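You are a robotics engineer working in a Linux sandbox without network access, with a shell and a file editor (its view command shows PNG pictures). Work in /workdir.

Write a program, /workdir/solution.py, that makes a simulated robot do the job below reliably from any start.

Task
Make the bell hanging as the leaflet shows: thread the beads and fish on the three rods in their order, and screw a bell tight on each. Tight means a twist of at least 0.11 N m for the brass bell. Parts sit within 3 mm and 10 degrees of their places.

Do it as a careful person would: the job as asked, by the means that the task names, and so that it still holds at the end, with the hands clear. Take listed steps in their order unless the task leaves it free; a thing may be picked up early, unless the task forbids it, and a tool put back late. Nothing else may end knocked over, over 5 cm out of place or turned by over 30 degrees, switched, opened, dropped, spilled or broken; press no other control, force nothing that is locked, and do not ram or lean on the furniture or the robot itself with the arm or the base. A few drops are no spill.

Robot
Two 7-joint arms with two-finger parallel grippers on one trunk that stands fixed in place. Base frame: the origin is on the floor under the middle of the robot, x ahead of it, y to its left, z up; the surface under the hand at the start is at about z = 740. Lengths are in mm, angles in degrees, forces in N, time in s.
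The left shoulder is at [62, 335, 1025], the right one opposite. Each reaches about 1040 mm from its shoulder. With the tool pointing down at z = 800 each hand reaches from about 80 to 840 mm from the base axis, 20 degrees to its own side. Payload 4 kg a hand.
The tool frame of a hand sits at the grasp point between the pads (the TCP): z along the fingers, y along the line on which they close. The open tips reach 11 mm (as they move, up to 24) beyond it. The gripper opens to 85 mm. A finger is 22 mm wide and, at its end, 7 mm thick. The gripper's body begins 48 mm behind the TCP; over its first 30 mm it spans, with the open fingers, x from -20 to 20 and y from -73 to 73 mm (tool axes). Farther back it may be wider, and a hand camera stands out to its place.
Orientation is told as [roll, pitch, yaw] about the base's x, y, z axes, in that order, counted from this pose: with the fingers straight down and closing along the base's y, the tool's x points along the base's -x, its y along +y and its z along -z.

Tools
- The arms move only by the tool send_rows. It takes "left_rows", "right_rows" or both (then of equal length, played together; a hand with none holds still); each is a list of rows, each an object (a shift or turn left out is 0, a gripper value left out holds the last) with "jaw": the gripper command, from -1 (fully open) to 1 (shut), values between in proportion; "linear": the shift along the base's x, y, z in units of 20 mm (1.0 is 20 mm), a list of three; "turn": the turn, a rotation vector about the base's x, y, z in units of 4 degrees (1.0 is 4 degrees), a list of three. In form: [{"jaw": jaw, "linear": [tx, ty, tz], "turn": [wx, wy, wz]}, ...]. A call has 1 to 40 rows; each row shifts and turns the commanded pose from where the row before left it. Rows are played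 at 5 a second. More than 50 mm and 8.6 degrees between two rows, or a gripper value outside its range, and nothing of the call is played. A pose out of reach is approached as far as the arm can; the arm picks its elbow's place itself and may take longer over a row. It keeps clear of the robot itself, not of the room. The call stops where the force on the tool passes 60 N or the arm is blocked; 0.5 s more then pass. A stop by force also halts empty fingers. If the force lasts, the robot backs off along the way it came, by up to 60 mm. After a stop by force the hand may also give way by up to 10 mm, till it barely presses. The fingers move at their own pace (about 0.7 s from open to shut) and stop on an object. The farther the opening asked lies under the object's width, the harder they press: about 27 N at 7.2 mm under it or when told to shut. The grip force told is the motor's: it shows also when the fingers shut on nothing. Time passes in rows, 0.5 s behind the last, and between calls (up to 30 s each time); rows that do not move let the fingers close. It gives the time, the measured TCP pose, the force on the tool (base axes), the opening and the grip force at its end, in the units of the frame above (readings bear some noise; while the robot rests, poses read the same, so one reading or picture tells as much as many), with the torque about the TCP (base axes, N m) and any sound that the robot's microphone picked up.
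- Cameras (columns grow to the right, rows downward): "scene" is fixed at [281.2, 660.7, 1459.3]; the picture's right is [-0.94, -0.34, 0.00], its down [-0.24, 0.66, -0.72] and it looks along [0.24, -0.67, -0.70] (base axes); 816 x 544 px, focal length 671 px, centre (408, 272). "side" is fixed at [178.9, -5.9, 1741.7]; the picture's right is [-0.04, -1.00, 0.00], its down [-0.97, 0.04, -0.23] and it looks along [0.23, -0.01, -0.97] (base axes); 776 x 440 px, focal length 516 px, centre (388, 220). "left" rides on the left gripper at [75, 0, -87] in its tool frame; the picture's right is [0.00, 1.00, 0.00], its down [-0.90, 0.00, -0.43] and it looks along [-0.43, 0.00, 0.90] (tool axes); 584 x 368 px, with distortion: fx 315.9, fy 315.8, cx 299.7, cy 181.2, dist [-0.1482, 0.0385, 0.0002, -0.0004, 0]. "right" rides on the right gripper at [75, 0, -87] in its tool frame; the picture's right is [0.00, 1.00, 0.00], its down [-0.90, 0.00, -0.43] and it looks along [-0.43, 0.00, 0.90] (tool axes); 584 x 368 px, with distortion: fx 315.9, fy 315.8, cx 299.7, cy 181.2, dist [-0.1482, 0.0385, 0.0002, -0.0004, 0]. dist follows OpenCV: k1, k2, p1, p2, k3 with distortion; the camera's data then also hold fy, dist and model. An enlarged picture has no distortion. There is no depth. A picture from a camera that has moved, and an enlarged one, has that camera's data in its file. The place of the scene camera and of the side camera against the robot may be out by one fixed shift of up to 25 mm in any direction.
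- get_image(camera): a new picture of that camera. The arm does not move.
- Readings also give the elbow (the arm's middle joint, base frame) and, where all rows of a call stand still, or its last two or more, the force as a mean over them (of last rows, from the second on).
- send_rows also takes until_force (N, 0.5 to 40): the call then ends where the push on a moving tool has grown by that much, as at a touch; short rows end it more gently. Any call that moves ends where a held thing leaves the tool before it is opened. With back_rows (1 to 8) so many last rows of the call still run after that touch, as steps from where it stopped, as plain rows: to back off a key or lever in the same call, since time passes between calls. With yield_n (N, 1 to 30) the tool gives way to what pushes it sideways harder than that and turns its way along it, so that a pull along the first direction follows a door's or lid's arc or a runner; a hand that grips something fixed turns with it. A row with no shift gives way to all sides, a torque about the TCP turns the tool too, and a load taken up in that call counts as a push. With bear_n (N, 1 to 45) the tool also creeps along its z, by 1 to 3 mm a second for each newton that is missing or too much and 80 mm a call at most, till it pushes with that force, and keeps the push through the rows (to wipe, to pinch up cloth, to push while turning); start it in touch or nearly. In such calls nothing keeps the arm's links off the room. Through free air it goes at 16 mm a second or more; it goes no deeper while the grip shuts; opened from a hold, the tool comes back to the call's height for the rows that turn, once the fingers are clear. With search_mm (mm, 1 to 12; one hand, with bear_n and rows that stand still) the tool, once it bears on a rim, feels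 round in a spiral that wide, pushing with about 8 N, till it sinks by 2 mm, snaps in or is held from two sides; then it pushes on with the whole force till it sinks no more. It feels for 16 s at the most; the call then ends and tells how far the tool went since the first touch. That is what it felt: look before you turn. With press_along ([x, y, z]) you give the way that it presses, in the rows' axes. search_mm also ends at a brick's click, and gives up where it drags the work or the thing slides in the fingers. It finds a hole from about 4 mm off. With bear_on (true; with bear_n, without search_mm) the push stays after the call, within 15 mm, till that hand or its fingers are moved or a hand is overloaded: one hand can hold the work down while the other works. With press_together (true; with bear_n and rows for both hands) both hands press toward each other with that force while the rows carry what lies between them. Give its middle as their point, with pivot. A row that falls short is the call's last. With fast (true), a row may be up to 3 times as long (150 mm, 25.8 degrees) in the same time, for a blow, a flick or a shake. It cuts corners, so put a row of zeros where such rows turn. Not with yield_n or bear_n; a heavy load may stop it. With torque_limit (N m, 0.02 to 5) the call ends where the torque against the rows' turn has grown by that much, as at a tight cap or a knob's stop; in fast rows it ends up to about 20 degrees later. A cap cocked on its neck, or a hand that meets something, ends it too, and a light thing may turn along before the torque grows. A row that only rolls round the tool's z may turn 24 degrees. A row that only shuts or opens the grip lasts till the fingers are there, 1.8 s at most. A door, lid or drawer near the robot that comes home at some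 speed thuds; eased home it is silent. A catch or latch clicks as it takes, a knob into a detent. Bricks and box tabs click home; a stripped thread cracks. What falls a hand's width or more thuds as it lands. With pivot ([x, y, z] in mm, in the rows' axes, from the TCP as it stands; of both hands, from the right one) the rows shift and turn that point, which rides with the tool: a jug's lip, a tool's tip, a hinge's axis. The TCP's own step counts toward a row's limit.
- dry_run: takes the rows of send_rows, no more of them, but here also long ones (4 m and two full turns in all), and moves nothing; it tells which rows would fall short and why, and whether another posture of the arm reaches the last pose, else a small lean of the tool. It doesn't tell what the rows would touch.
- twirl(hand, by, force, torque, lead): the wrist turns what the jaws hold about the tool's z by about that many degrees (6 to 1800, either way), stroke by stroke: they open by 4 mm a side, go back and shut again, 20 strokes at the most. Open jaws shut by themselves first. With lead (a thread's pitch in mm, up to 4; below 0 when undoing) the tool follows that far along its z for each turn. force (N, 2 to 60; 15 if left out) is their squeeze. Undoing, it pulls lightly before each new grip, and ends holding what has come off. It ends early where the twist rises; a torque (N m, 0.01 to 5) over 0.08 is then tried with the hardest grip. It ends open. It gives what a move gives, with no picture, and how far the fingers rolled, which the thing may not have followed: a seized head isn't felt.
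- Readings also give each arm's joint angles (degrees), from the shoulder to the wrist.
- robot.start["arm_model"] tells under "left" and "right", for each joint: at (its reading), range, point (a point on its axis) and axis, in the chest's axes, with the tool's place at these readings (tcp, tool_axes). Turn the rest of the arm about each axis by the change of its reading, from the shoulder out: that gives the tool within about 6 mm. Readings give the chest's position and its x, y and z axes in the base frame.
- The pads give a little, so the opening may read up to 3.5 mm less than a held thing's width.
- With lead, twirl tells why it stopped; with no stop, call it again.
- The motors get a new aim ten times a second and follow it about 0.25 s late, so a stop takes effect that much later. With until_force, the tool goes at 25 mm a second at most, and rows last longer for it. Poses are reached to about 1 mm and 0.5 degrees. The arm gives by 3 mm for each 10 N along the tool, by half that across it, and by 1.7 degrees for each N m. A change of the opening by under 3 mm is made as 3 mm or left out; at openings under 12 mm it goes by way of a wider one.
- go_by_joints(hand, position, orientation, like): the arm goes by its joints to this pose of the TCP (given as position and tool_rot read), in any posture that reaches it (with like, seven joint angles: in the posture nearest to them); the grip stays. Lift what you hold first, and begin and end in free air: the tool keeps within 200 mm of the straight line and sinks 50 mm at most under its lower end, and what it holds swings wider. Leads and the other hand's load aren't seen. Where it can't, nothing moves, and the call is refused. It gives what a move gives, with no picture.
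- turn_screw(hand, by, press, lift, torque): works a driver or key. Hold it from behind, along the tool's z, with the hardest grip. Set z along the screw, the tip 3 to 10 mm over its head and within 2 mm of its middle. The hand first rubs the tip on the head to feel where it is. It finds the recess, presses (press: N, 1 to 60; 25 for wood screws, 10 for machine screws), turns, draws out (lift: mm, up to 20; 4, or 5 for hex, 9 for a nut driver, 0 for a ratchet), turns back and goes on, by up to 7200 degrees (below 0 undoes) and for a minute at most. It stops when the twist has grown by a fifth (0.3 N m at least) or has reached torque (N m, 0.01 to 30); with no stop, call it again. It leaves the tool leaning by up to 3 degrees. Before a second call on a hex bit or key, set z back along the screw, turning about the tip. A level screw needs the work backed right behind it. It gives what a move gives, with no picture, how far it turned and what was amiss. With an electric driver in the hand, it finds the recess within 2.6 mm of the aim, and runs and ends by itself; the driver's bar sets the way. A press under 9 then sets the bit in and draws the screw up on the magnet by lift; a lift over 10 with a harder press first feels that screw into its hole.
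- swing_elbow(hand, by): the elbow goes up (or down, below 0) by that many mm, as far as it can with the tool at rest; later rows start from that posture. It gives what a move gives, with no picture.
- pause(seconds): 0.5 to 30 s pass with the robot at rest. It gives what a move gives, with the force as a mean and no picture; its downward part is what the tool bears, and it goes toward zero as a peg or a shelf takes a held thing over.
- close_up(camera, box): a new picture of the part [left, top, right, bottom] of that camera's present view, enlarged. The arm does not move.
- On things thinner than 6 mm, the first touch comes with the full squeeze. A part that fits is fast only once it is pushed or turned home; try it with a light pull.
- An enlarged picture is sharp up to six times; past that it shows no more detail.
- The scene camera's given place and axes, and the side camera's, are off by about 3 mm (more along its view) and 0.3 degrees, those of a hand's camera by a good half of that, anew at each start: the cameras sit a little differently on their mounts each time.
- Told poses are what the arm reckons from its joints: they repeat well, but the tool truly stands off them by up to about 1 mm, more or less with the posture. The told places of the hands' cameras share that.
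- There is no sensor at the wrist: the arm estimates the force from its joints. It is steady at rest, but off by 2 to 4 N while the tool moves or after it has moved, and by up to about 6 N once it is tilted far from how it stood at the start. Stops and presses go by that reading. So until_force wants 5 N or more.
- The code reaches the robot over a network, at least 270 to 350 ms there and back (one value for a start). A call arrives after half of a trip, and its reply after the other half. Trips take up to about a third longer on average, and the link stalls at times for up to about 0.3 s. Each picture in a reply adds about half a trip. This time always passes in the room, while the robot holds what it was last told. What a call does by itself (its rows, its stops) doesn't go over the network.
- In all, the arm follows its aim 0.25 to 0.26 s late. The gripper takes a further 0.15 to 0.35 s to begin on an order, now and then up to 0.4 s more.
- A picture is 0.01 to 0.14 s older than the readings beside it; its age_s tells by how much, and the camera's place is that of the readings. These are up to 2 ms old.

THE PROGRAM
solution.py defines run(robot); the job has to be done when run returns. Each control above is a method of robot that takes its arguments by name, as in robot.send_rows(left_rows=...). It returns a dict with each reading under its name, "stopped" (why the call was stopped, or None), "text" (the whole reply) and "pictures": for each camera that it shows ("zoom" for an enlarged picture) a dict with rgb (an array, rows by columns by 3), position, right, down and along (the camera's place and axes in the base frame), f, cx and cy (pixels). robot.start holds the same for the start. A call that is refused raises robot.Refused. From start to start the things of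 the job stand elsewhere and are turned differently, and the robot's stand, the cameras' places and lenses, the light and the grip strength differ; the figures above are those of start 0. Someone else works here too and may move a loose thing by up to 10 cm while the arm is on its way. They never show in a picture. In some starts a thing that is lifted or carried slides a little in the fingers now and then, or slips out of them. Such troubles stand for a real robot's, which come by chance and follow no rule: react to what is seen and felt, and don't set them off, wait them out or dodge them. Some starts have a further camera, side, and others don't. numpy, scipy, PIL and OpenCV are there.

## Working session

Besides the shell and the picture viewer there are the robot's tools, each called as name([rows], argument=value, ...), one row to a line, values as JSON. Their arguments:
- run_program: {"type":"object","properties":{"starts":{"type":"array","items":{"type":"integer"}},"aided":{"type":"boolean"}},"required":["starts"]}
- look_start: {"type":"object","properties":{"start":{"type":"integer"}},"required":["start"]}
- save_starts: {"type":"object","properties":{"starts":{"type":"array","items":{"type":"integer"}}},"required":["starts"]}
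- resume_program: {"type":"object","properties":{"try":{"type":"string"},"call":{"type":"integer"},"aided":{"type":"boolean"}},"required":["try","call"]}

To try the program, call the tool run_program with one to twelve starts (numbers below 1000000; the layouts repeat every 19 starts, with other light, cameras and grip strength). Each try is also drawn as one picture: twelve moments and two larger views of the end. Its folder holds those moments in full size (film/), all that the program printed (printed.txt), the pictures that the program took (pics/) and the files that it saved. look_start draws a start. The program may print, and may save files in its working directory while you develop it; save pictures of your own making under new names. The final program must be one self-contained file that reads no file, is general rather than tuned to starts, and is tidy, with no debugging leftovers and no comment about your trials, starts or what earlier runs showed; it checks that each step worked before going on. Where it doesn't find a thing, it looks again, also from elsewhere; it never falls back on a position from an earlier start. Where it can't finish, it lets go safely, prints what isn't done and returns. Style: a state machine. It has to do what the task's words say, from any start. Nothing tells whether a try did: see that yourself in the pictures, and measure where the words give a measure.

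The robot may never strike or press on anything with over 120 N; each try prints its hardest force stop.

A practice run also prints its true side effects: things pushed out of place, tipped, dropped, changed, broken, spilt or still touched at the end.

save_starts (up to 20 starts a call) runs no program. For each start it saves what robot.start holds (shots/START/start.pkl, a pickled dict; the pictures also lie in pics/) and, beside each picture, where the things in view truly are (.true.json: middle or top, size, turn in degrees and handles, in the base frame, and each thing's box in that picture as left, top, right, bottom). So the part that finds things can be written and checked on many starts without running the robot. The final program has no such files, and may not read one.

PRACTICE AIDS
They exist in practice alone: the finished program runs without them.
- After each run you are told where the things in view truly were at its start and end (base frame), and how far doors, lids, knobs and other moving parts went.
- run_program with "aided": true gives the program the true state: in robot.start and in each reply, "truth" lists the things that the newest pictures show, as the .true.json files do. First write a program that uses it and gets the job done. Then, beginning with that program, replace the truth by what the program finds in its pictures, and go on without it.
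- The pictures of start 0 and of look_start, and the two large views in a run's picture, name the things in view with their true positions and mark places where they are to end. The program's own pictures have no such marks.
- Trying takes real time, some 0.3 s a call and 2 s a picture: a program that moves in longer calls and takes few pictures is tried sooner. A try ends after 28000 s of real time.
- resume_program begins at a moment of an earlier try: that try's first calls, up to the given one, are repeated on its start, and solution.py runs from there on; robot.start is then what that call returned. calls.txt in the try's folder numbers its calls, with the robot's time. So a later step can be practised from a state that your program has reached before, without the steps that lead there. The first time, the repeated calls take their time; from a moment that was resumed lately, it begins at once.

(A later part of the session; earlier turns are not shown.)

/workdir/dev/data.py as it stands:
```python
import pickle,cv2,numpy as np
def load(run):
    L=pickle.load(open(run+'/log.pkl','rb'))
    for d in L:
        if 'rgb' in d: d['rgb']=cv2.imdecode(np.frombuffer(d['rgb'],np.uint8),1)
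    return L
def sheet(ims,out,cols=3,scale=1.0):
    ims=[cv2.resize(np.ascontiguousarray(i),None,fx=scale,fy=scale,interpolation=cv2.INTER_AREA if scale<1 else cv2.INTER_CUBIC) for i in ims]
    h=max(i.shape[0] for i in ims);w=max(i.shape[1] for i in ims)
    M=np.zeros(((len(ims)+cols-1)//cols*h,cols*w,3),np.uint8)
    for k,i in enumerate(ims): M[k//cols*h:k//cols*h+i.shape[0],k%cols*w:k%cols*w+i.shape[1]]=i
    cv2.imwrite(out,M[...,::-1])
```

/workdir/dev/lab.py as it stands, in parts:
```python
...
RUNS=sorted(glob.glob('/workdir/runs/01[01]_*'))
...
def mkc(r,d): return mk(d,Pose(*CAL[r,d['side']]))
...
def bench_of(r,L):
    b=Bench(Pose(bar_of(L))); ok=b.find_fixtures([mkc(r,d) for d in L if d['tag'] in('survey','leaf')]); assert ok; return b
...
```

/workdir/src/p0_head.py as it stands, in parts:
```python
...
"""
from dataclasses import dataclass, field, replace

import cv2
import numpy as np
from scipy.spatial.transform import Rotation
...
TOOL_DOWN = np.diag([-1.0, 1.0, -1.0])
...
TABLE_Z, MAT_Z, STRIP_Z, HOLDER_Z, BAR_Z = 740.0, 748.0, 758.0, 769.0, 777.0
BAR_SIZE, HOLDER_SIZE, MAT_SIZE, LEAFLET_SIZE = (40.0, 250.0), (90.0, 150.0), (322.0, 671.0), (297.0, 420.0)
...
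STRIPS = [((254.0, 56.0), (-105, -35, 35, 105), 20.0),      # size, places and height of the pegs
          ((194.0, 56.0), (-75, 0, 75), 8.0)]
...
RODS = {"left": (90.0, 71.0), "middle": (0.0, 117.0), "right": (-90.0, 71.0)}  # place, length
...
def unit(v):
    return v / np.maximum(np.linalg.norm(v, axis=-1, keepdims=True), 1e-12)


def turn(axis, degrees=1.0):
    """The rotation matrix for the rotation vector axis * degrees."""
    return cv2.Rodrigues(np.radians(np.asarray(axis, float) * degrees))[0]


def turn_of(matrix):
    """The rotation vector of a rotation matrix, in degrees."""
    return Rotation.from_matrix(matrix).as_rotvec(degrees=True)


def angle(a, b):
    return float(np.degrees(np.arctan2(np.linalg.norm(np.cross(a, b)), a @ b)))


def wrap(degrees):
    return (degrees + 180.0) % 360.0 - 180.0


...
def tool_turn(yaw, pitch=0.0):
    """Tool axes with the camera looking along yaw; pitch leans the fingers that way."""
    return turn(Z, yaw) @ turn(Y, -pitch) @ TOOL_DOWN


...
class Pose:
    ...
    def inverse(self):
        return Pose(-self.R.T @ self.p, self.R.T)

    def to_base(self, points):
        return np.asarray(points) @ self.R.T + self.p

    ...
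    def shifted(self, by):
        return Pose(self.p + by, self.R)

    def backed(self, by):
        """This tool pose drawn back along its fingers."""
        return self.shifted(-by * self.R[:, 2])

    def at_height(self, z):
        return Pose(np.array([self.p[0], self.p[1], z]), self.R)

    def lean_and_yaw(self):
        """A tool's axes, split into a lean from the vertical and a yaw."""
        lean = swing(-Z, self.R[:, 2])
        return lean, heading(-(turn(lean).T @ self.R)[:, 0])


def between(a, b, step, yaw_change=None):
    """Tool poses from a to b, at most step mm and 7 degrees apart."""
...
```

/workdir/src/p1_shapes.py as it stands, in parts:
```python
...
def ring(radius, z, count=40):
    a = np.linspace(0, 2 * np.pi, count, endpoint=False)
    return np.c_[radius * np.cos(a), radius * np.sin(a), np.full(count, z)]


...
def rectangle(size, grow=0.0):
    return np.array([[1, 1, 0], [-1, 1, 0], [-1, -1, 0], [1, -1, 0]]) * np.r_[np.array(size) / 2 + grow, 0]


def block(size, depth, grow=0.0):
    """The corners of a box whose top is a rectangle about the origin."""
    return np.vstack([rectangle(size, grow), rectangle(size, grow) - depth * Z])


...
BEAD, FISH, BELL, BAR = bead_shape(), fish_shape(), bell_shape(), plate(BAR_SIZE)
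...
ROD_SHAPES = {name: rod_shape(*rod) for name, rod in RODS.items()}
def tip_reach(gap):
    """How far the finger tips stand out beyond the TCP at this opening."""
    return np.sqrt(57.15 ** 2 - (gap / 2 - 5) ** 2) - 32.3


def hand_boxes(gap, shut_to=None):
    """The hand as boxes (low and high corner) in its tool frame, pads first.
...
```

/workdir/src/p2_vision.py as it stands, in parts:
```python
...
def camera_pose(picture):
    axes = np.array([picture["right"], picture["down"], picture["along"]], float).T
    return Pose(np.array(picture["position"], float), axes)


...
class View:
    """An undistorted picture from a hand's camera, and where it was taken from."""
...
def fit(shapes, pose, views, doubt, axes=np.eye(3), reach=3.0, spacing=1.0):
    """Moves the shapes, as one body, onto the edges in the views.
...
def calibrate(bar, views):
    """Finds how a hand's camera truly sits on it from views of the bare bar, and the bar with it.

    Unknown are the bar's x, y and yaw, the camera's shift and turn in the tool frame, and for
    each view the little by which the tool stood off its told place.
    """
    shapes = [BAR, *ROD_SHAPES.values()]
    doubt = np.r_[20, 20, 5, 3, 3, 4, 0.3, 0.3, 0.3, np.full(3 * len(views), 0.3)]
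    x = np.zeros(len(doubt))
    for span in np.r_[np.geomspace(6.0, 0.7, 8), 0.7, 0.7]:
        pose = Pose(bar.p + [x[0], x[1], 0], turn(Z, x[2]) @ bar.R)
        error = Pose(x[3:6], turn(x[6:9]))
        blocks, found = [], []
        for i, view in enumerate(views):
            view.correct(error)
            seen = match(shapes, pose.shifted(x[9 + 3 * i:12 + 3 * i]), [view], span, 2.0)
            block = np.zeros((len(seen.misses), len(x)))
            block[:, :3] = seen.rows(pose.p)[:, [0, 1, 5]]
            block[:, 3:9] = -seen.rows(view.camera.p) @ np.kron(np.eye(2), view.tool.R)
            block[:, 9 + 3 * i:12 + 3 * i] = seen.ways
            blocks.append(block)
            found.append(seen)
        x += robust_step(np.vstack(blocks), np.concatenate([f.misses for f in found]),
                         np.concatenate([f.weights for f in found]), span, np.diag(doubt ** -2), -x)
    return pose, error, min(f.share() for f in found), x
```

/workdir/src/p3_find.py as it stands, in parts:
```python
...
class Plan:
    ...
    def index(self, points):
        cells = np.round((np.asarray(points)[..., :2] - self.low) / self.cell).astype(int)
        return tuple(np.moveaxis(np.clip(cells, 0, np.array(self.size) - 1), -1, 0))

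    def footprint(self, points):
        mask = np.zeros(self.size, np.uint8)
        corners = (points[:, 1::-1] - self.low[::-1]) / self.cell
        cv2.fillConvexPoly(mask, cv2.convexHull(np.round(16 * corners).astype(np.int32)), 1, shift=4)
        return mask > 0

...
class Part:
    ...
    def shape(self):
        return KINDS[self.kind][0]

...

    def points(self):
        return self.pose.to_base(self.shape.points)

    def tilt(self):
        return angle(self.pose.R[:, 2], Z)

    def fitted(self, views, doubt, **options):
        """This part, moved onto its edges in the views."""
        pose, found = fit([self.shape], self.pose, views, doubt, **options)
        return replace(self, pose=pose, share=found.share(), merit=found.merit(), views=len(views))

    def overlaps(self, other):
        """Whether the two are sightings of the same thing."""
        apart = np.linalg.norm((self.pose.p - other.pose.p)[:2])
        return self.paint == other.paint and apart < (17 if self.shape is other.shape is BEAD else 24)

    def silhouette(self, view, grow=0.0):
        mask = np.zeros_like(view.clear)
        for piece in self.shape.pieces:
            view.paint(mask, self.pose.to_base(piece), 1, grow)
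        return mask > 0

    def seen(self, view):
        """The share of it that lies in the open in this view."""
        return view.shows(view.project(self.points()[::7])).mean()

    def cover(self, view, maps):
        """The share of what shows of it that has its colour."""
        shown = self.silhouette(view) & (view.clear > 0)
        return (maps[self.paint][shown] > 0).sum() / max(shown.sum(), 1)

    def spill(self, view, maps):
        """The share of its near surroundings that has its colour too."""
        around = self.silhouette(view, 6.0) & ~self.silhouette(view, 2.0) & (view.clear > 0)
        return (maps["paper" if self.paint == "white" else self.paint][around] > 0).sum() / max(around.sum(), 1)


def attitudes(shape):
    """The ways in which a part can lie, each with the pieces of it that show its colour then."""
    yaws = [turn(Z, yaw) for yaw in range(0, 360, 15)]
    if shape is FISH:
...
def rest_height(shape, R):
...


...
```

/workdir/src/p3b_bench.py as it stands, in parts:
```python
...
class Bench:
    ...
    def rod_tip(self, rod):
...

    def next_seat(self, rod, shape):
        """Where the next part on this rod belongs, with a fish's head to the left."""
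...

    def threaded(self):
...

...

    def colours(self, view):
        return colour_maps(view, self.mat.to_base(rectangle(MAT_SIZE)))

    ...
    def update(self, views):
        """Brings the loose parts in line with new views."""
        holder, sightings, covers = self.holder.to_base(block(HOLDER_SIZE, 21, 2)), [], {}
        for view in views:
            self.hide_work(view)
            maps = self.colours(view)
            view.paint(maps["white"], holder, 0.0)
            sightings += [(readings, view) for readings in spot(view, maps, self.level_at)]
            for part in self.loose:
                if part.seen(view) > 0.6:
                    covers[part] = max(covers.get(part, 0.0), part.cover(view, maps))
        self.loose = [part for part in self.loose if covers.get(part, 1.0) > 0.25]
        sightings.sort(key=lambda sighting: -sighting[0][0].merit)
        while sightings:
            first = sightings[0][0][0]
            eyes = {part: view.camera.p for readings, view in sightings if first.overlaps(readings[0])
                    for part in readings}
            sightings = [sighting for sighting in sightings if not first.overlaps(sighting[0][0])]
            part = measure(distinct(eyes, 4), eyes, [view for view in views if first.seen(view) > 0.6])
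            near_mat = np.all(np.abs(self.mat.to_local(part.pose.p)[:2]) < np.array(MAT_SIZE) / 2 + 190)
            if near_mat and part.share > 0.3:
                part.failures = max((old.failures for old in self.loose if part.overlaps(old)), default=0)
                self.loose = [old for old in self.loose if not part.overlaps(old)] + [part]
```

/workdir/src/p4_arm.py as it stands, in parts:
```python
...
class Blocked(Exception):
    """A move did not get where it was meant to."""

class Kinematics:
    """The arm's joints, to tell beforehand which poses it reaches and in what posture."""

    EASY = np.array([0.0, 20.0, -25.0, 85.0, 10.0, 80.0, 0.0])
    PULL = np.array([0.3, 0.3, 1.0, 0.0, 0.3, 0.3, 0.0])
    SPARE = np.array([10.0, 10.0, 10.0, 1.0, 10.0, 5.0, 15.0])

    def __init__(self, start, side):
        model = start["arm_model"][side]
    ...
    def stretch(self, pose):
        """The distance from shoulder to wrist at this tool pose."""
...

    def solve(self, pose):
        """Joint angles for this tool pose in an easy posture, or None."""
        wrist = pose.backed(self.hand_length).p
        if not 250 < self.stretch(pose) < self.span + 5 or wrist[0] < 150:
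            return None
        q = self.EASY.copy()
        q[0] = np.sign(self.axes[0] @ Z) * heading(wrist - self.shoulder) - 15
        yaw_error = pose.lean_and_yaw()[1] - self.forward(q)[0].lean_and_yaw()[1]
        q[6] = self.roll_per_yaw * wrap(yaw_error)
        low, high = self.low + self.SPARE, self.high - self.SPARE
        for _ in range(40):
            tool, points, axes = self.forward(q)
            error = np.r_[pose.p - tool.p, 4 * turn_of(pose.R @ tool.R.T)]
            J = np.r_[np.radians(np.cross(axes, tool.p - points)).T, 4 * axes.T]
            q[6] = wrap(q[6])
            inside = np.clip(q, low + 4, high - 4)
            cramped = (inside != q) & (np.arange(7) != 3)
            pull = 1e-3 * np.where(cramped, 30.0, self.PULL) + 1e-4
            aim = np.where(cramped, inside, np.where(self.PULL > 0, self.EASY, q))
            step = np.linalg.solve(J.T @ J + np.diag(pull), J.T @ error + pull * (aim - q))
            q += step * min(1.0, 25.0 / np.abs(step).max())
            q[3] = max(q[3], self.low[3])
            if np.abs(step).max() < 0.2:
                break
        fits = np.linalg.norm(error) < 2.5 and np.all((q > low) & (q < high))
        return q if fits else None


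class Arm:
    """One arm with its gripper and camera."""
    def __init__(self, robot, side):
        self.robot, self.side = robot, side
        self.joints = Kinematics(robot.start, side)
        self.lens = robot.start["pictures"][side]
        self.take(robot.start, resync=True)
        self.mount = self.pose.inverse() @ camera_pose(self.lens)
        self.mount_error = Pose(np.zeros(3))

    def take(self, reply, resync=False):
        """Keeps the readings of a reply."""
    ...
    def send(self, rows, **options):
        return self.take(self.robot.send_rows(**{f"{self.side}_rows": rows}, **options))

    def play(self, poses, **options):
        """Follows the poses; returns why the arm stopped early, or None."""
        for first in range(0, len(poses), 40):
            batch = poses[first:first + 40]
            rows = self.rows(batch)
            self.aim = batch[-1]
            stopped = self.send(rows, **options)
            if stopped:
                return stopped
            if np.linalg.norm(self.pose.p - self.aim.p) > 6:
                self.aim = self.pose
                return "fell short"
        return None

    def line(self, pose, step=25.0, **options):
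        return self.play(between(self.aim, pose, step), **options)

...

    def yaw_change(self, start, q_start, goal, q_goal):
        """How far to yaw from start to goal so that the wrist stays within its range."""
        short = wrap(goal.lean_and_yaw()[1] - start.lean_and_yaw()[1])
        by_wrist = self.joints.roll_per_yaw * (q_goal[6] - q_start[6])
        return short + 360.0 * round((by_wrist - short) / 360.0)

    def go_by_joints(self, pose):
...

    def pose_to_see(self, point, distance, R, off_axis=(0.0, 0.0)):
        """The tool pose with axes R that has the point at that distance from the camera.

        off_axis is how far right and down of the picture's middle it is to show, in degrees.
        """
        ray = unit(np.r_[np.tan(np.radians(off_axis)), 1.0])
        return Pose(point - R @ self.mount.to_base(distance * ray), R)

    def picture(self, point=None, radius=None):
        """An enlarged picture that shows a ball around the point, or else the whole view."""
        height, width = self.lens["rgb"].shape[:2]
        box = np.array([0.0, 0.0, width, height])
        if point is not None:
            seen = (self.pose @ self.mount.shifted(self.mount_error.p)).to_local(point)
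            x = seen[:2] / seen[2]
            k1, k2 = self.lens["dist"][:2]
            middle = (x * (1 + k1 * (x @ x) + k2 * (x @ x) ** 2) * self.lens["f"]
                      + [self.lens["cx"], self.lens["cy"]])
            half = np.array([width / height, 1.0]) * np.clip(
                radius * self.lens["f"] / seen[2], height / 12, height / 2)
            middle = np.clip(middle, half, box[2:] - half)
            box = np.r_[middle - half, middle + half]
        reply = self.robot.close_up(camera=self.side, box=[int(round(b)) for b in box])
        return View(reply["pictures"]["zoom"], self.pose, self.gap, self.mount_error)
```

```bash
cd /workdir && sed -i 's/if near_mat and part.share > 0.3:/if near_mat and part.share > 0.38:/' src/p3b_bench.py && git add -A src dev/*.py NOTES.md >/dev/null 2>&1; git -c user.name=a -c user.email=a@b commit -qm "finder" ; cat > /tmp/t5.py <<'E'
exec(open('/workdir/dev/lab.py').read())
L=load(RUNS[3])
for d in L[1:30:7]:
    m=Pose(d['tool_p'],d['tool_R']).inverse()@camera_pose(d); print(d['tag'],m.p,m.R[:,2],d['cx'],d['cy'],d['f'],d.get('age_s'))
st=pickle.load(open('/workdir/shots/1/start.pkl','rb'))
for s in('left','right'):
    K=Kinematics(st,s); print(K.shoulder,K.hand_length,K.span,K.low,K.high)
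    for z in (860,900,913,928): print(z,[round(K.stretch(Pose(np.array([700,y,z]),tool_turn(0))),1) for y in(100,10,-80)])
E
python /tmp/t5.py; sed -n 1,12p runs/009_start0/calls.txt | cut -c1-200; grep -n -i "twirl" -A3 runs/00[789]_start0/printed.txt | cut -c1-400 | head -20
```

```text
over [ 74.55   0.9  -88.46] [-0.43 -0.    0.9 ] 299.5 183.3 272.1 0.111
survey [ 74.78   0.15 -88.56] [-0.43 -0.    0.9 ] 291.0 245.9 374.1 0.113
v1 [ 75.18   0.04 -89.26] [-0.43  0.    0.9 ] 40.9 475.7 983.5 0.092
v2 [ 75.15   0.46 -89.  ] [-0.43  0.    0.9 ] 285.2 230.9 838.2 0.115
near [ 74.95   0.68 -88.9 ] [-0.43 -0.    0.9 ] 229.5 226.0 339.2 0.115
[  58.37  335.42 1024.7 ] 309.5000323101814 735.2322735144952 [-175. -126. -175.    2. -175. -117. -175.] [175. 126. 175. 145. 175. 117. 175.]
860 [np.float64(698.6), np.float64(733.9), np.float64(778.0)]
900 [np.float64(708.0), np.float64(742.8), np.float64(786.4)]
913 [np.float64(711.5), np.float64(746.1), np.float64(789.6)]
928 [np.float64(715.8), np.float64(750.3), np.float64(793.4)]
[  57.83 -334.68 1024.7 ] 309.5001453957888 735.2833846158699 [-175. -126. -175.    2. -175. -117. -175.] [175. 126. 175. 145. 175. 117. 175.]
860 [np.float64(788.9), np.float64(743.1), np.float64(705.8)]
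900 [np.float64(797.2), np.float64(751.9), np.float64(715.1)]
913 [np.float64(800.3), np.float64(755.2), np.float64(718.6)]
928 [np.float64(804.1), np.float64(759.3), np.float64(722.9)]
1 8.4 s go_by_joints
2 12.9 s go_by_joints
3 15.0 s send_rows
4 18.3 s send_rows
5 20.3 s send_rows
6 21.5 s send_rows
7 22.7 s send_rows
8 24.2 s send_rows
9 26.3 s send_rows
10 28.2 s send_rows
11 29.7 s send_rows
12 30.9 s send_rowsbash: git: command not found
```

```bash
cd /workdir && grep -h -n "twirl" dev/e*.py | cut -c1-260; grep -h -i "twist\|rolled" runs/00*/printed.txt | cut -c1-330 | head -8; python - <<'E'
import pickle
st=pickle.load(open('/workdir/shots/1/start.pkl','rb')); print([k for k in st])
E
```

```text
38:        x.r=robot.twirl(hand=h,by=720,lead=0.8,torque=0.15); print(x.r['text'][-220:]); x.show(h)
7:        x.r=robot.twirl(hand=h,by=180,lead=0.8,torque=tq); print(tq,{k:v for k,v in x.r.items() if k not in std and k!='truth'},x.r['stopped']); truth()
fingers rolled: 260.0
fingers rolled: 720.0
fingers rolled: 720.0
fingers rolled: 2.0
stopped: the twist at the wrist rose to the torque asked for
 t 268.1 [499.8, -80.1, 882.1] [-0.1, -0.7, 84.4] F [-0.4, 0.6, -3.1] T [-0.24, 0.01, 0.15] gap 49.3 0.0 stop the twist at the wrist rose to the torque asked for
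0.15 {'fingers rolled': 2.0, 'strokes': 2} the twist at the wrist rose to the torque asked for
0.2 {'fingers rolled': 2.0, 'strokes': 2} the twist at the wrist rose to the torque asked for
['stopped', 'text', 't', 'left_position', 'left_tool_rot', 'left_ft_force', 'left_torque', 'left_finger_gap', 'left_gripper_force', 'left_joint angles', 'left_elbow', 'right_position', 'right_tool_rot', 'right_ft_force', 'right_torque', 'right_finger_gap', 'right_gripper_force', 'right_joint angles', 'right_elbow', 'chest position', 'chest axes', 'pictures', 'arm_model']
```

```bash
cd /workdir && python - <<'E'
s=open('src/p0_head.py').read()
s=s.replace('''from dataclasses import dataclass, field, replace
''','''from dataclasses import dataclass, field, replace
from enum import Enum, auto
from functools import lru_cache
''')
open('src/p0_head.py','w').write(s)

s=open('src/p1_shapes.py').read()
s=s.rstrip()+'''


@lru_cache(maxsize=None)
def hand_points(opening, width):
    """Points on the skin of the fingers, and of the rest of the hand, as it shuts from opening to width."""
    skins = []
    for i, (low, high) in enumerate(hand_boxes(opening, width)):
        if high[2] < -60:
            low, high = low - 3, high + 3
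        counts = np.ceil((high - low) / (3 if i < 4 else 5 if high[2] > -135 else 15)).astype(int) + 1
        grid = np.stack(np.meshgrid(*map(np.linspace, low, high, counts)), -1).reshape(-1, 3)
        skins.append(grid[np.any((grid == low) | (grid == high), axis=1)])
    return np.vstack(skins[:4]), np.vstack(skins[4:])


'''
open('src/p1_shapes.py','w').write(s)

s=open('src/p3b_bench.py').read()
s=s.replace('''    def colours(self, view):''','''    def solids(self, without):
        """All that stands on the table, but for the leaflet and one part, as convex sets of points."""
        yield self.bar.to_base(block(np.add(BAR_SIZE, (0, 32)), 20))
        yield self.holder.to_base(rectangle(HOLDER_SIZE))
        yield from (self.bar.to_base(rod.points) for rod in ROD_SHAPES.values())
        if self.mat:
            yield self.mat.to_base(rectangle(MAT_SIZE, 3))
        for pose, (size, pegs, height) in zip(self.strips, STRIPS):
            yield pose.to_base(rectangle(size))
            yield from (pose.to_base(ring(2.2, height, 8) + x * X) for x in pegs)
        for part in self.loose + self.threaded():
            if part is not without:
                yield from map(part.pose.to_base, part.shape.pieces)

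    def colours(self, view):''')
s=s.rstrip()+'''


class Terrain:
    """How high things stand over each place of the table, widened by several margins."""

    FINGER_MARGINS, TRAVEL_MARGIN = (5, 3, 1), 15

    def __init__(self, bench, without=None):
        self.plan = bench.plan
        heights = np.full(self.plan.size, TABLE_Z, np.float32)
        for points in bench.solids(without):
            np.maximum(heights, points[:, 2].max(), out=heights, where=self.plan.footprint(points))
        if bench.leaflet:
            sheet = bench.leaflet.shifted(3 * bench.leaflet.R[:, 2])
            under = self.plan.footprint(sheet.to_base(rectangle(LEAFLET_SIZE, 6) + LEAFLET_SIZE[0] / 2 * X))
            rise = (sheet.p - self.plan.places(0.0)[under]) @ sheet.R[:, 2] / sheet.R[2, 2]
            heights[under] = np.maximum(heights[under], rise)
        self.bare = heights
        self.heights = {m: cv2.dilate(heights, cv2.getStructuringElement(cv2.MORPH_ELLIPSE, (2 * m + 1,) * 2))
                        for m in self.FINGER_MARGINS}
        self.heights[self.TRAVEL_MARGIN] = cv2.dilate(heights, np.ones((2 * self.TRAVEL_MARGIN + 1,) * 2))

    def clearance(self, points, margin):
        """How far the points could sink before they touch."""
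        return float((points[:, 2] - self.heights[margin][self.plan.index(points)]).min())

    def room(self, tool, opening, width):
        """The margin that the fingers keep beside things at this pose; 0 where the hand does not fit."""
        fingers, body = map(tool.to_base, hand_points(opening, width))
        margin = next((m for m in self.FINGER_MARGINS if self.clearance(fingers, m) >= 2), 0)
        return margin if margin and self.clearance(body, 3) >= 3 else 0

    def raised_clear(self, tool, points):
        """The tool pose, raised if its points (tool frame) would come close to anything."""
        return tool.shifted(max(0.0, 8 - self.clearance(tool.to_base(points), 5)) * Z)

    def free_spots(self, near, count):
        """Bare places on the mat: the roomy ones near that point first."""
        room = cv2.distanceTransform((self.bare == MAT_Z).astype(np.uint8), cv2.DIST_L2, 3)
        places = self.plan.places(MAT_Z)
        worth = np.where(room > 24, np.minimum(room, 70) - 0.1 * np.linalg.norm(places - near, axis=2), -np.inf)
        spots = []
        while len(spots) < count and np.isfinite(worth.max()):
            row, column = np.unravel_index(worth.argmax(), worth.shape)
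            spots.append(places[row, column])
            worth[max(row - 40, 0):row + 40, max(column - 40, 0):column + 40] = -np.inf
        return spots


'''
open('src/p3b_bench.py','w').write(s)

s=open('src/p4_arm.py').read()
s=s.replace('''class Kinematics:''','''class Dropped(Exception):
    """The part has left the fingers."""


class Kinematics:''')
s=s.replace('''    def solve(self, pose):''','''    def within_reach(self, pose):
        """The pose, moved level toward or away from the shoulder if the arm could not take it up."""
        wrist = pose.backed(self.hand_length).p - self.shoulder
        stretch = np.clip(np.linalg.norm(wrist), 290.0, self.span - 4)
        level = np.sqrt(max(stretch ** 2 - wrist[2] ** 2, 0.0)) * unit(wrist[:2])
        return pose.shifted(np.r_[level - wrist[:2], 0.0])

    def strain(self, pose):
        """How near its limits the arm is at this pose: 0 at ease, infinite where it does not reach."""
        q, stretch = self.solve(pose), self.stretch(pose)
        if q is None or stretch > self.span - 2:
            return np.inf
        return (max(0.0, stretch - self.span + 30) / 15 + max(0.0, 350 - stretch) / 40
                + max(0.0, abs(q[6]) - 125) / 15 + max(0.0, abs(q[5]) - 100) / 10)

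    def solve(self, pose):''')
a=s.index('    def play('); b=s.index('    def line(')
s=s[:a]+'''    def play(self, poses, **options):
        """Follows the poses; returns why the arm stopped early, or None."""
        for first in range(0, len(poses), 40):
            batch = poses[first:first + 40]
            rows = self.rows(batch)
            self.aim = batch[-1]
            stopped = self.send(rows, **options)
            if not stopped and np.linalg.norm(self.pose.p - self.aim.p) > 4:
                stopped = self.send([{}] * 3)
            if not stopped and np.linalg.norm(self.pose.p - self.aim.p) > 6:
                self.aim, stopped = self.pose, "fell short"
            if stopped:
                return stopped
        return None

'''+s[b:]
s=s.replace('''        return self.take(self.robot.send_rows(**{f"{self.side}_rows": rows}, **options))
''','''        stopped = self.take(self.robot.send_rows(**{f"{self.side}_rows": rows}, **options))
        if stopped and "left the tool" in stopped:
            raise Dropped
        return stopped
''')
a=s.index('    def yaw_change('); b=s.index('    def pose_to_see(')
s=s[:a]+'''    def points(self):
        """The hand as it stands, with what it holds, in the tool frame."""
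        gap = 5 * round(self.gap / 5)
        return np.vstack([*hand_points(gap, gap), self.load])

    def route(self, goal, terrain):
        """Poses that lead to the goal: straight up, across just clear of the terrain, straight down."""
        q = self.joints.solve(goal)
        if q is None:
            raise Blocked("out of reach")
        short = wrap(goal.lean_and_yaw()[1] - self.aim.lean_and_yaw()[1])
        by_wrist = self.joints.roll_per_yaw * (q[6] - self.q[6])
        way = [self.aim] + between(self.aim, goal, 28, short + 360.0 * round((by_wrist - short) / 360.0))
        if terrain is not None:
            points, order = self.points(), np.arange(len(way))
            apart = np.abs(order[:, None] - order)
            for _ in range(2):
                way = [self.joints.within_reach(pose) for pose in way]
                need = np.array([pose.p[2] + 15 - terrain.clearance(pose.to_base(points), terrain.TRAVEL_MARGIN)
                                 for pose in way])
                floor = (need - 25 * np.maximum(apart - 1, 0)).max(1)
                way = [pose.at_height(max(pose.p[2], z)) for pose, z in zip(way, floor)]
        way = [self.joints.within_reach(pose) for pose in way]
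        poses = []
        for a, b in zip([self.aim] + way, way + [goal]):
            poses += between(a, b, 40) + [b] * (b is way[0] or b is way[-1] or b is goal)
        return poses

    def reaches(self, poses):
        """Whether the robot itself finds that it can follow the poses."""
        rows = self.rows(poses[::-1][::len(poses) // 40 + 1][::-1])
        return "fall short" not in self.robot.dry_run(**{f"{self.side}_rows": rows})["text"]

    def fly(self, goal, terrain):
        """Travels to the goal, by way of a fresh posture if the present one does not get there."""
        poses = self.route(goal, terrain)
        if not self.reaches(poses):
            self.go_home(terrain)
            poses = self.route(goal, terrain)
            if not self.reaches(poses):
                raise Blocked("no way there")
        stopped = self.play(poses)
        if not stopped and np.linalg.norm(self.pose.p - goal.p) > 2.5:
            self.aim = self.pose
            stopped = self.line(goal)
        if stopped:
            raise Blocked(stopped)

    def go_home(self, terrain=None):
        """Takes up an easy posture, high over this arm's side of the table."""
        home = Pose(np.array([400.0, 280.0 * self.sign, 1100.0]), tool_turn(90 * self.sign))
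        if terrain is not None:
            self.play(self.route(home, terrain))
        if self.pose.p[2] < 1000:
            self.line(self.joints.within_reach(self.pose.at_height(1050)), 40)
        angles = Rotation.from_matrix(home.R @ TOOL_DOWN).as_euler("xyz", degrees=True)
        try:
            self.take(self.robot.go_by_joints(hand=self.side, position=home.p.tolist(), orientation=angles.tolist(),
                                              like=self.joints.solve(home).tolist()), resync=True)
        except self.robot.Refused as refusal:
            raise Blocked(str(refusal))

    def park(self, terrain):
        self.fly(Pose(np.array([360.0, 480.0 * self.sign, 1080.0]), tool_turn(90 * self.sign)), terrain)

'''+s[b:]
s=s.replace('''        self.robot, self.side = robot, side
''','''        self.robot, self.side, self.sign = robot, side, 1 if side == "left" else -1
''')
s=s.replace('''        self.mount_error = Pose(np.zeros(3))
''','''        self.mount_error = Pose(np.zeros(3))
        self.load = np.zeros((0, 3))
''')
s=s.replace('''        reply = self.robot.close_up(camera=self.side, box=[int(round(b)) for b in box])
        return View(reply["pictures"]["zoom"], self.pose, self.gap, self.mount_error)
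''','''        picture = self.robot.close_up(camera=self.side, box=[int(round(b)) for b in box])["pictures"]["zoom"]
        self.pose = camera_pose(picture) @ self.mount.inverse()
        return View(picture, self.pose, self.gap, self.mount_error)
''')
open('src/p4_arm.py','w').write(s)
s=open('src/p2_vision.py').read()
s=s.replace("for f in found), x\n","for f in found)\n")
open('src/p2_vision.py','w').write(s)
E
cat > src/p5_plan.py <<'E'
# ---------------------------------------------------------------- choosing grips and places

MOST_LEAN = 55.0            # of the tool from the vertical
MOST_SLANT = 30.0           # of the tool from a part's hole, for threading
BELL_SEAT = 3.0             # a bell stands this much higher before it is screwed on
ROOM_COST = {5: 0.0, 3: 0.7, 1: 3.0, 0: np.inf}


@dataclass
class Hold:
    """How a part sits in the hand."""
    shape: Shape
    held: Pose               # the part in the tool frame
    width: float
    opening: float

    def upright(self):
        """The same hold, with the end of the hole that faces the palm as the part's top where it has two."""
        if self.shape is BELL or self.held.R[2, 2] <= 0:
            return self
        return replace(self, held=Pose(self.held.p, self.held.R @ turn(X, 180)))

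    def slant(self):
        return angle(self.held.R[:, 2], -Z)

    def tool_for(self, part_pose):
        return part_pose @ self.held.inverse()

    def threadable(self):
        """Whether it can go on a rod as it is held; a fish has to be held by its sides."""
        return self.slant() < MOST_SLANT + 1 and abs(self.width - self.shape.width) < 1

    def least_fall(self, attitude):
        """How far over the mat the part is, in this attitude, when the hand is just clear of it."""
        tool = self.tool_for(Pose(rest_height(self.shape, attitude) * Z, attitude))
        if angle(tool.R[:, 2], -Z) > MOST_LEAN:
            return np.inf
        return max(0.5, 2.2 - tool.to_base(np.vstack(hand_points(self.opening, self.width)))[:, 2].min())

    def resting_attitude(self):
        """How the part can be set down from this hold: standing if possible, else on its side, or None."""
        if self.least_fall(np.eye(3)) < (4.5 if self.shape is BEAD else 2.0):
            return np.eye(3)
        closing = unit(self.held.R[1] * [1, 1, 0])
        return next((R for R in (turn(closing, 90), turn(closing, -90)) if self.least_fall(R) < 6), None)


@dataclass
class Grip:
    arm: Arm
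    part: Part
    tool: Pose
    hold: Hold
    cost: float


def pinches(shape):
    """The lines along which the pads can close on a part: direction, width, middle, depths of the tips."""
    if shape is FISH:
        return ([(s * Y, 14.0, 2 * X, (2, -1, -4, -7)) for s in (1, -1)]
                + [(s * X, 56.0, 5 * X, (7, 5, 3)) for s in (1, -1)])
    middle, depths = (9 * Z, (9, 6, 3)) if shape is BELL else (0 * Z, (5, 3.5, 2))
    return [(turn(Z, a) @ Y, shape.width, middle, depths) for a in range(0, 360, 15)]


def approaches(part):
    """The ways in which the hand can come at the part, the cheapest first.

    Each has its cost and its holds, which differ by where the part lies on the pads and by the opening.
    """
    found = []
    for closing, width, middle, depths in pinches(part.shape):
        if abs(part.pose.R[2] @ closing) > 0.5:
            continue
        for slant in range(-180, 180, 10):
            along = turn(closing, slant) @ -Z
            lean = angle(part.pose.R @ along, -Z)
            if lean > MOST_LEAN:
                continue
            R = np.c_[np.cross(closing, along), closing, along]
            holds = [(0.4 * (depths[0] - depth) + 0.25 * abs(side) + (11 - spare) / 3,
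                      Hold(part.shape, Pose(middle + (depth - tip_reach(width)) * along + side * R[:, 0], R).inverse(),
                           width, width + spare).upright())
                     for depth in depths for side in (0, 3, -3, 6, -6) for spare in (11, 7)]
            found.append((lean / 20 + holds[0][1].slant() / 14, sorted(holds, key=lambda hold: hold[0])))
    return sorted(found, key=lambda approach: approach[0])


class Planner:
    """Chooses how to take a part, and how to stand the hand to thread it or set it down."""

    def __init__(self, bench, arms):
        self.bench, self.arms = bench, arms

    @staticmethod
    def turning(arm, tool):
        """A small cost for turning the hand away from how it stands."""
        return np.linalg.norm(turn_of(tool.R @ arm.pose.R.T)) / 200

    def threading(self, arm, hold, rod, terrain):
        """Where the part is to be let go on the rod, and the cost; None if it can't be threaded so."""
        seat = self.bench.next_seat(rod, hold.shape)
        seat = seat.shifted((BELL_SEAT if hold.shape is BELL else 0.8) * Z)
        slide = self.bench.rod_tip(rod)[2] - seat.p[2] + hold.shape.half_height
        best = (None, np.inf)
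        turned = [seat @ Pose(np.zeros(3), turn(Z, yaw)) for yaw in range(0, 1 if hold.shape is FISH else 360, 20)]
        for pose in sorted(turned, key=lambda pose: self.turning(arm, hold.tool_for(pose))):
            tool = hold.tool_for(pose)
            cost = self.turning(arm, tool)
            if cost < best[1] - 0.2:
                rise = next((rise for rise in np.arange(0, max(slide - 12, 1), 3.0)
                             if terrain.room(tool.shifted(rise * Z), hold.opening, hold.width) >= 3), np.inf)
                cost += rise / 30
            if cost < best[1] - 0.2:
                cost += arm.joints.strain(tool.shifted((slide + 8) * Z))
            if cost < best[1] - 0.2:
                best = (pose.shifted(rise * Z), cost)
        return best

    def setting_down(self, arm, hold, terrain):
        """A pose for the part on a free spot of the mat that both arms reach, or None."""
        attitude = hold.resting_attitude()
        if attitude is None:
            return None
        height = rest_height(hold.shape, attitude) + hold.least_fall(attitude)
        best = (None, np.inf)
        for rank, spot in enumerate(terrain.free_spots(np.array([420.0, 0.0, MAT_Z]), 8)):
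            for yaw in range(0, 360, 20):
                pose = Pose(spot + height * Z, turn(Z, yaw) @ attitude)
                tool = hold.tool_for(pose)
                cost = 0.5 * rank + self.turning(arm, tool)
                if cost < best[1]:
                    cost += ROOM_COST[terrain.room(tool, hold.opening, hold.width)]
                if cost < best[1]:
                    cost += arm.joints.strain(tool) + arm.joints.strain(tool.shifted(60 * Z))
                if cost < best[1]:
                    best = (pose, cost)
        return best[0]

    def grip(self, part, rod, busy_arm, shunned):
        """The cheapest grip that brings the part toward the rod (or to a free spot, with no rod), or None.

        Grips that are turned like one of the shunned (arm, tool pose) pairs nearby are left out.
        """
        terrain, best, onward = Terrain(self.bench, without=part), None, {}

        def onward_cost(arm, hold):
            key = (arm.side, hold.opening, *np.round(np.r_[hold.held.p, hold.held.R[:, 2]], 1),
                   hold.shape is FISH and round(hold.held.R[0, 0]))
            if key not in onward:
                direct = self.threading(arm, hold, rod, terrain)[1] if rod and hold.threadable() else np.inf
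                attitude = hold.resting_attitude()
                by_way_of_mat = np.inf if attitude is None else 8.0 if attitude[2, 2] > 0.5 else 16.0
                onward[key] = min(direct, by_way_of_mat)
            return onward[key]

        for approach_cost, holds in approaches(part):
            if best and approach_cost > best.cost:
                break
            strains = {}
            for hold_cost, hold in holds:
                cost = approach_cost + hold_cost + (0 if hold.threadable() and rod else 8)
                if best and cost > best.cost:
                    break
                tool = hold.tool_for(self.top_up(part, hold))
                room = min(terrain.room(tool.backed(back), hold.opening, hold.width) for back in (0, 15, 35))
                if not room:
                    continue
                for arm in self.arms:
                    if arm not in strains:
                        barred = any(other is arm and np.linalg.norm(pose.p - tool.p) < 60
                                     and np.linalg.norm(turn_of(pose.R @ tool.R.T)) < 35 for other, pose in shunned)
                        strains[arm] = np.inf if barred else max(arm.joints.strain(tool),
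                                                                 arm.joints.strain(tool.backed(60)))
                    cost = (approach_cost + hold_cost + ROOM_COST[room] + strains[arm] + self.turning(arm, tool)
                            + (arm is not busy_arm) + max(0.0, -arm.sign * tool.p[1] - 100) / 60)
                    if np.isfinite(cost) and not (best and cost > best.cost):
                        cost += onward_cost(arm, hold)
                        if np.isfinite(cost) and not (best and cost > best.cost):
                            best = Grip(arm, part, tool, hold, cost)
        return best

    @staticmethod
    def top_up(part, hold):
        """The part's pose, told with the same end up as the hold tells it."""
        flipped = Pose(part.pose.p, part.pose.R @ turn(X, 180))
        return min((part.pose, flipped), key=lambda pose: hold.tool_for(pose).R[2, 2])


E
echo ok
```

```text
ok
```

```bash
cd /workdir && python - <<'E'
s=open('src/p5_plan.py').read()
a=s.index('def approaches('); b=s.index('class Planner')
s=s[:a]+'''def approaches(part):
    """The ways in which the hand can come at the part, cheapest first: cost, tool axes (part frame), pinch."""
    found = []
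    for pinch in pinches(part.shape):
        closing = pinch[0]
        for slant in range(-180, 180, 10) if abs(part.pose.R[2] @ closing) < 0.5 else ():
            along = turn(closing, slant) @ -Z
            lean = angle(part.pose.R @ along, -Z)
            off_hole = abs(slant) if part.shape is BELL else min(abs(slant), 180 - abs(slant))
            if lean <= MOST_LEAN:
                found.append((lean / 20 + off_hole / 14, np.c_[np.cross(closing, along), closing, along], pinch))
    return sorted(found, key=lambda approach: approach[0])


def holds(part, R, pinch):
    """The holds of one approach, cheapest first: cost, tool pose, hold.

    They differ by where the part comes to lie on the pads, and by the opening.
    """
    _, width, middle, depths = pinch
    options = [(0.4 * (depths[0] - depth) + 0.25 * abs(side) + (11 - spare) / 3, depth, side, spare)
               for depth in depths for side in (0, 3, -3, 6, -6) for spare in (11, 7)]
    for cost, depth, side, spare in sorted(options):
        tool = Pose(middle + R @ [side, 0, depth - tip_reach(width)], R)
        yield cost, part.pose @ tool, Hold(part.shape, tool.inverse(), width, width + spare).upright()


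'''+s[b:]
a=s.index('        for approach_cost, holds in')
s=s[:a]+'''        for approach_cost, R, pinch in approaches(part):
            strains = {}
            for hold_cost, tool, hold in holds(part, R, pinch):
                if approach_cost + hold_cost + (0 if rod and hold.threadable() else 8) > least:
                    break
                room = min(terrain.room(tool.backed(back), hold.opening, hold.width) for back in (0, 15, 35))
                for arm in self.arms if room else ():
                    cost = (approach_cost + hold_cost + ROOM_COST[room] + self.turning(arm, tool)
                            + (arm is not busy_arm) + max(0.0, -arm.sign * tool.p[1] - 100) / 60)
                    if cost < least and arm not in strains:
                        strains[arm] = strain(arm, tool)
                    if cost < least and cost + strains[arm] < least:
                        cost += strains[arm] + onward_cost(arm, hold)
                        if cost < least:
                            best, least = Grip(arm, part, tool, hold, cost), cost
        return best


'''
s=s.replace('''        terrain, best, onward = Terrain(self.bench, without=part), None, {}
''','''        terrain, best, least, onward = Terrain(self.bench, without=part), None, np.inf, {}

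        def strain(arm, tool):
            if any(other is arm and np.linalg.norm(pose.p - tool.p) < 60
                   and np.linalg.norm(turn_of(pose.R @ tool.R.T)) < 35 for other, pose in shunned):
                return np.inf
            return max(arm.joints.strain(tool), arm.joints.strain(tool.backed(60)))
''')
s=s.replace('''            key = (arm.side, hold.opening, *np.round(np.r_[hold.held.p, hold.held.R[:, 2]], 1),
                   hold.shape is FISH and round(hold.held.R[0, 0]))
''','''            axes = hold.held.R if hold.shape is FISH else hold.held.R[:, 2]
            key = (arm, hold.opening, *np.round(np.r_[hold.held.p, axes.ravel()], 1))
''')
open('src/p5_plan.py','w').write(s)
E
cat > /tmp/t6.py <<'E'
exec(open('/workdir/dev/lab.py').read())
from multiprocessing import Pool
cv2.setNumThreads(1)
class FakeRobot:
    def __init__(s,k): s.start=pickle.load(open(f'/workdir/shots/{k}/start.pkl','rb'))
def one(r):
    k=int(r.split('start')[-1])%19
    L=load(r); b=bench_of(r,L); b.update([mkc(r,d) for d in L if d['tag']=='survey'])
    rb=FakeRobot(k); arms=[Arm(rb,s) for s in('left','right')]
    for a in arms: a.pose=Pose(np.array([360,480.*a.sign,1080]),tool_turn(90*a.sign))
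    P=Planner(b,arms); o=f'layout {k}:'; tt=0
    for p in b.loose:
        rod='middle' if p.kind in('orange fish','blue fish','white bead') else 'left'
        b.stacks[rod]=[Part('red bead',b.bar@Pose(np.array([0,RODS[rod][0],8.5])))]
        t0=time.time(); g=P.grip(p,rod,arms[0],[]); tt=max(tt,time.time()-t0)
        if g is None: o+=f'\n   NONE {p.kind} {p.pose.p} {p.tilt():.0f}'
        elif g.cost>3.2:
            o+=f'\n   {p.kind} {p.pose.p.round()} t{p.tilt():.0f}: {g.arm.side} cost {g.cost:.1f} lean {angle(g.tool.R[:,2],-Z):.0f} slant {g.hold.slant():.0f} held {g.hold.held.p.round()} op {g.hold.opening-g.hold.width:.0f}'
            if g.cost>8:
                T=Terrain(b,p); t0=time.time(); sd=P.setting_down(g.arm,g.hold,T); o+=f' -> {None if sd is None else (sd.p.round(),round(sd.R[2,2]))} {time.time()-t0:.1f}s'
        b.stacks[rod]=[]
    return o+f'\n   max {tt:.1f}s'
with Pool(2) as P:
    for o in P.imap(one,RUNS): print(o)
E
OMP_NUM_THREADS=1 python /tmp/t6.py
```

```text
layout 3:
   blue fish [321. 191. 773.] t0: left cost 5.3 lean 0 slant 0 held [-2.  0. 32.] op 11
   NONE orange fish [319.83 379.01 745.82] 103
   bell [ 424. -229.  764.] t72: left cost 6.5 lean 43 slant 30 held [ 4.  0. 22.] op 11
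   max 1.7s
layout 8:
   blue fish [293. 290. 761.] t15: left cost 5.6 lean 17 slant 30 held [ 2.  0. 22.] op 11
   bell [ 474. -343.  757.] t90: right cost 16.2 lean 40 slant 50 held [ 7. -0. 23.] op 11 -> None 0.1s
   max 3.0s
layout 10:
   blue fish [362. 351. 762.] t12: left cost 3.3 lean 2 slant 10 held [-2.  0. 23.] op 11
   NONE orange fish [318.5  114.17 747.14] 90
   bell [561. -79. 766.] t72: left cost 8.6 lean 43 slant 30 held [-2. -0. 28.] op 11 -> None 0.1s
   red bead [ 403. -192.  748.] t4: left cost 3.9 lean 4 slant 0 held [-3.  0. 21.] op 11
   max 3.7s
layout 11:
   bell [ 501. -282.  765.] t65: right cost 5.3 lean 36 slant 30 held [-4.  0. 22.] op 11
   bell [ 402. -293.  763.] t71: left cost 8.5 lean 41 slant 30 held [ 4. -0. 22.] op 11 -> None 0.1s
   max 2.5s
layout 12:
   NONE green fish [223.7  -83.36 750.31] 94
   bell [ 307. -298.  768.] t2: right cost 3.3 lean 2 slant 0 held [ 0.  0. 24.] op 11
   green fish [517. -78. 764.] t2: left cost 3.9 lean 20 slant 20 held [-2.  0. 23.] op 11
   max 3.4s
layout 1:
   bell [ 672. -166.  769.] t1: right cost 3.7 lean 19 slant 20 held [-3. -0. 23.] op 11
   bell [ 555. -238.  770.] t2: right cost 3.7 lean 20 slant 20 held [-3. -0. 23.] op 11
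   orange fish [684. 224. 773.] t1: left cost 4.3 lean 20 slant 20 held [ 1.  0. 22.] op 11
   blue fish [567.  73. 763.] t3: left cost 4.1 lean 20 slant 20 held [ 2.  0. 22.] op 11
   bell [830. -12. 768.] t2: left cost 4.2 lean 32 slant 30 held [-4. -0. 22.] op 11
   yellow bead [ 631. -204.  758.] t1: right cost 4.5 lean 21 slant 20 held [-0. -0. 21.] op 11
   white bead [ 574. -156.  757.] t1: left cost 3.9 lean 11 slant 10 held [-0.  0. 21.] op 11
   red bead [ 571. -194.  758.] t2: left cost 3.5 lean 11 slant 10 held [-0.  0. 21.] op 11
   yellow bead [683. 362. 750.] t26: left cost 4.1 lean 13 slant 20 held [ 0.  0. 23.] op 11
   max 15.3s
layout 16:
   red bead [568. 374. 751.] t89: left cost 16.1 lean 51 slant 40 held [-3.  0. 23.] op 11 -> None 0.1s
   max 2.5s
layout 17:
   bell [ 530. -315.  754.] t65: right cost 5.5 lean 35 slant 30 held [ 4. -0. 22.] op 11
   yellow bead [255. 231. 758.] t2: right cost 3.4 lean 2 slant 0 held [ 0.  0. 20.] op 11
   bell [ 296. -264.  763.] t73: left cost 24.1 lean 13 slant 60 held [-8.  0. 19.] op 11 -> None 0.1s
   max 7.2s
layout 18:
   yellow bead [315. 461. 750.] t18: left cost 3.9 lean 8 slant 10 held [ 3. -0. 21.] op 11
   max 3.1s
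layout 2:
   yellow bead [287. 345. 758.] t1: left cost 3.5 lean 9 slant 10 held [ 0. -0. 20.] op 11
   bell [611.  87. 756.] t65: left cost 15.8 lean 15 slant 50 held [ 4. -0. 20.] op 11 -> None 0.1s
   max 4.8s
layout 4:
   green fish [468. 319. 748.] t88: left cost 24.6 lean 9 slant 80 held [ 3.  5. 17.] op 11 -> None 0.1s
   max 3.5s
layout 5:
   bell [ 277. -257.  766.] t11: left cost 3.3 lean 11 slant 0 held [ 0.  0. 24.] op 11
   yellow bead [272. 205. 753.] t1: left cost 3.6 lean 1 slant 0 held [ 0.  0. 23.] op 11
   max 3.2s
```

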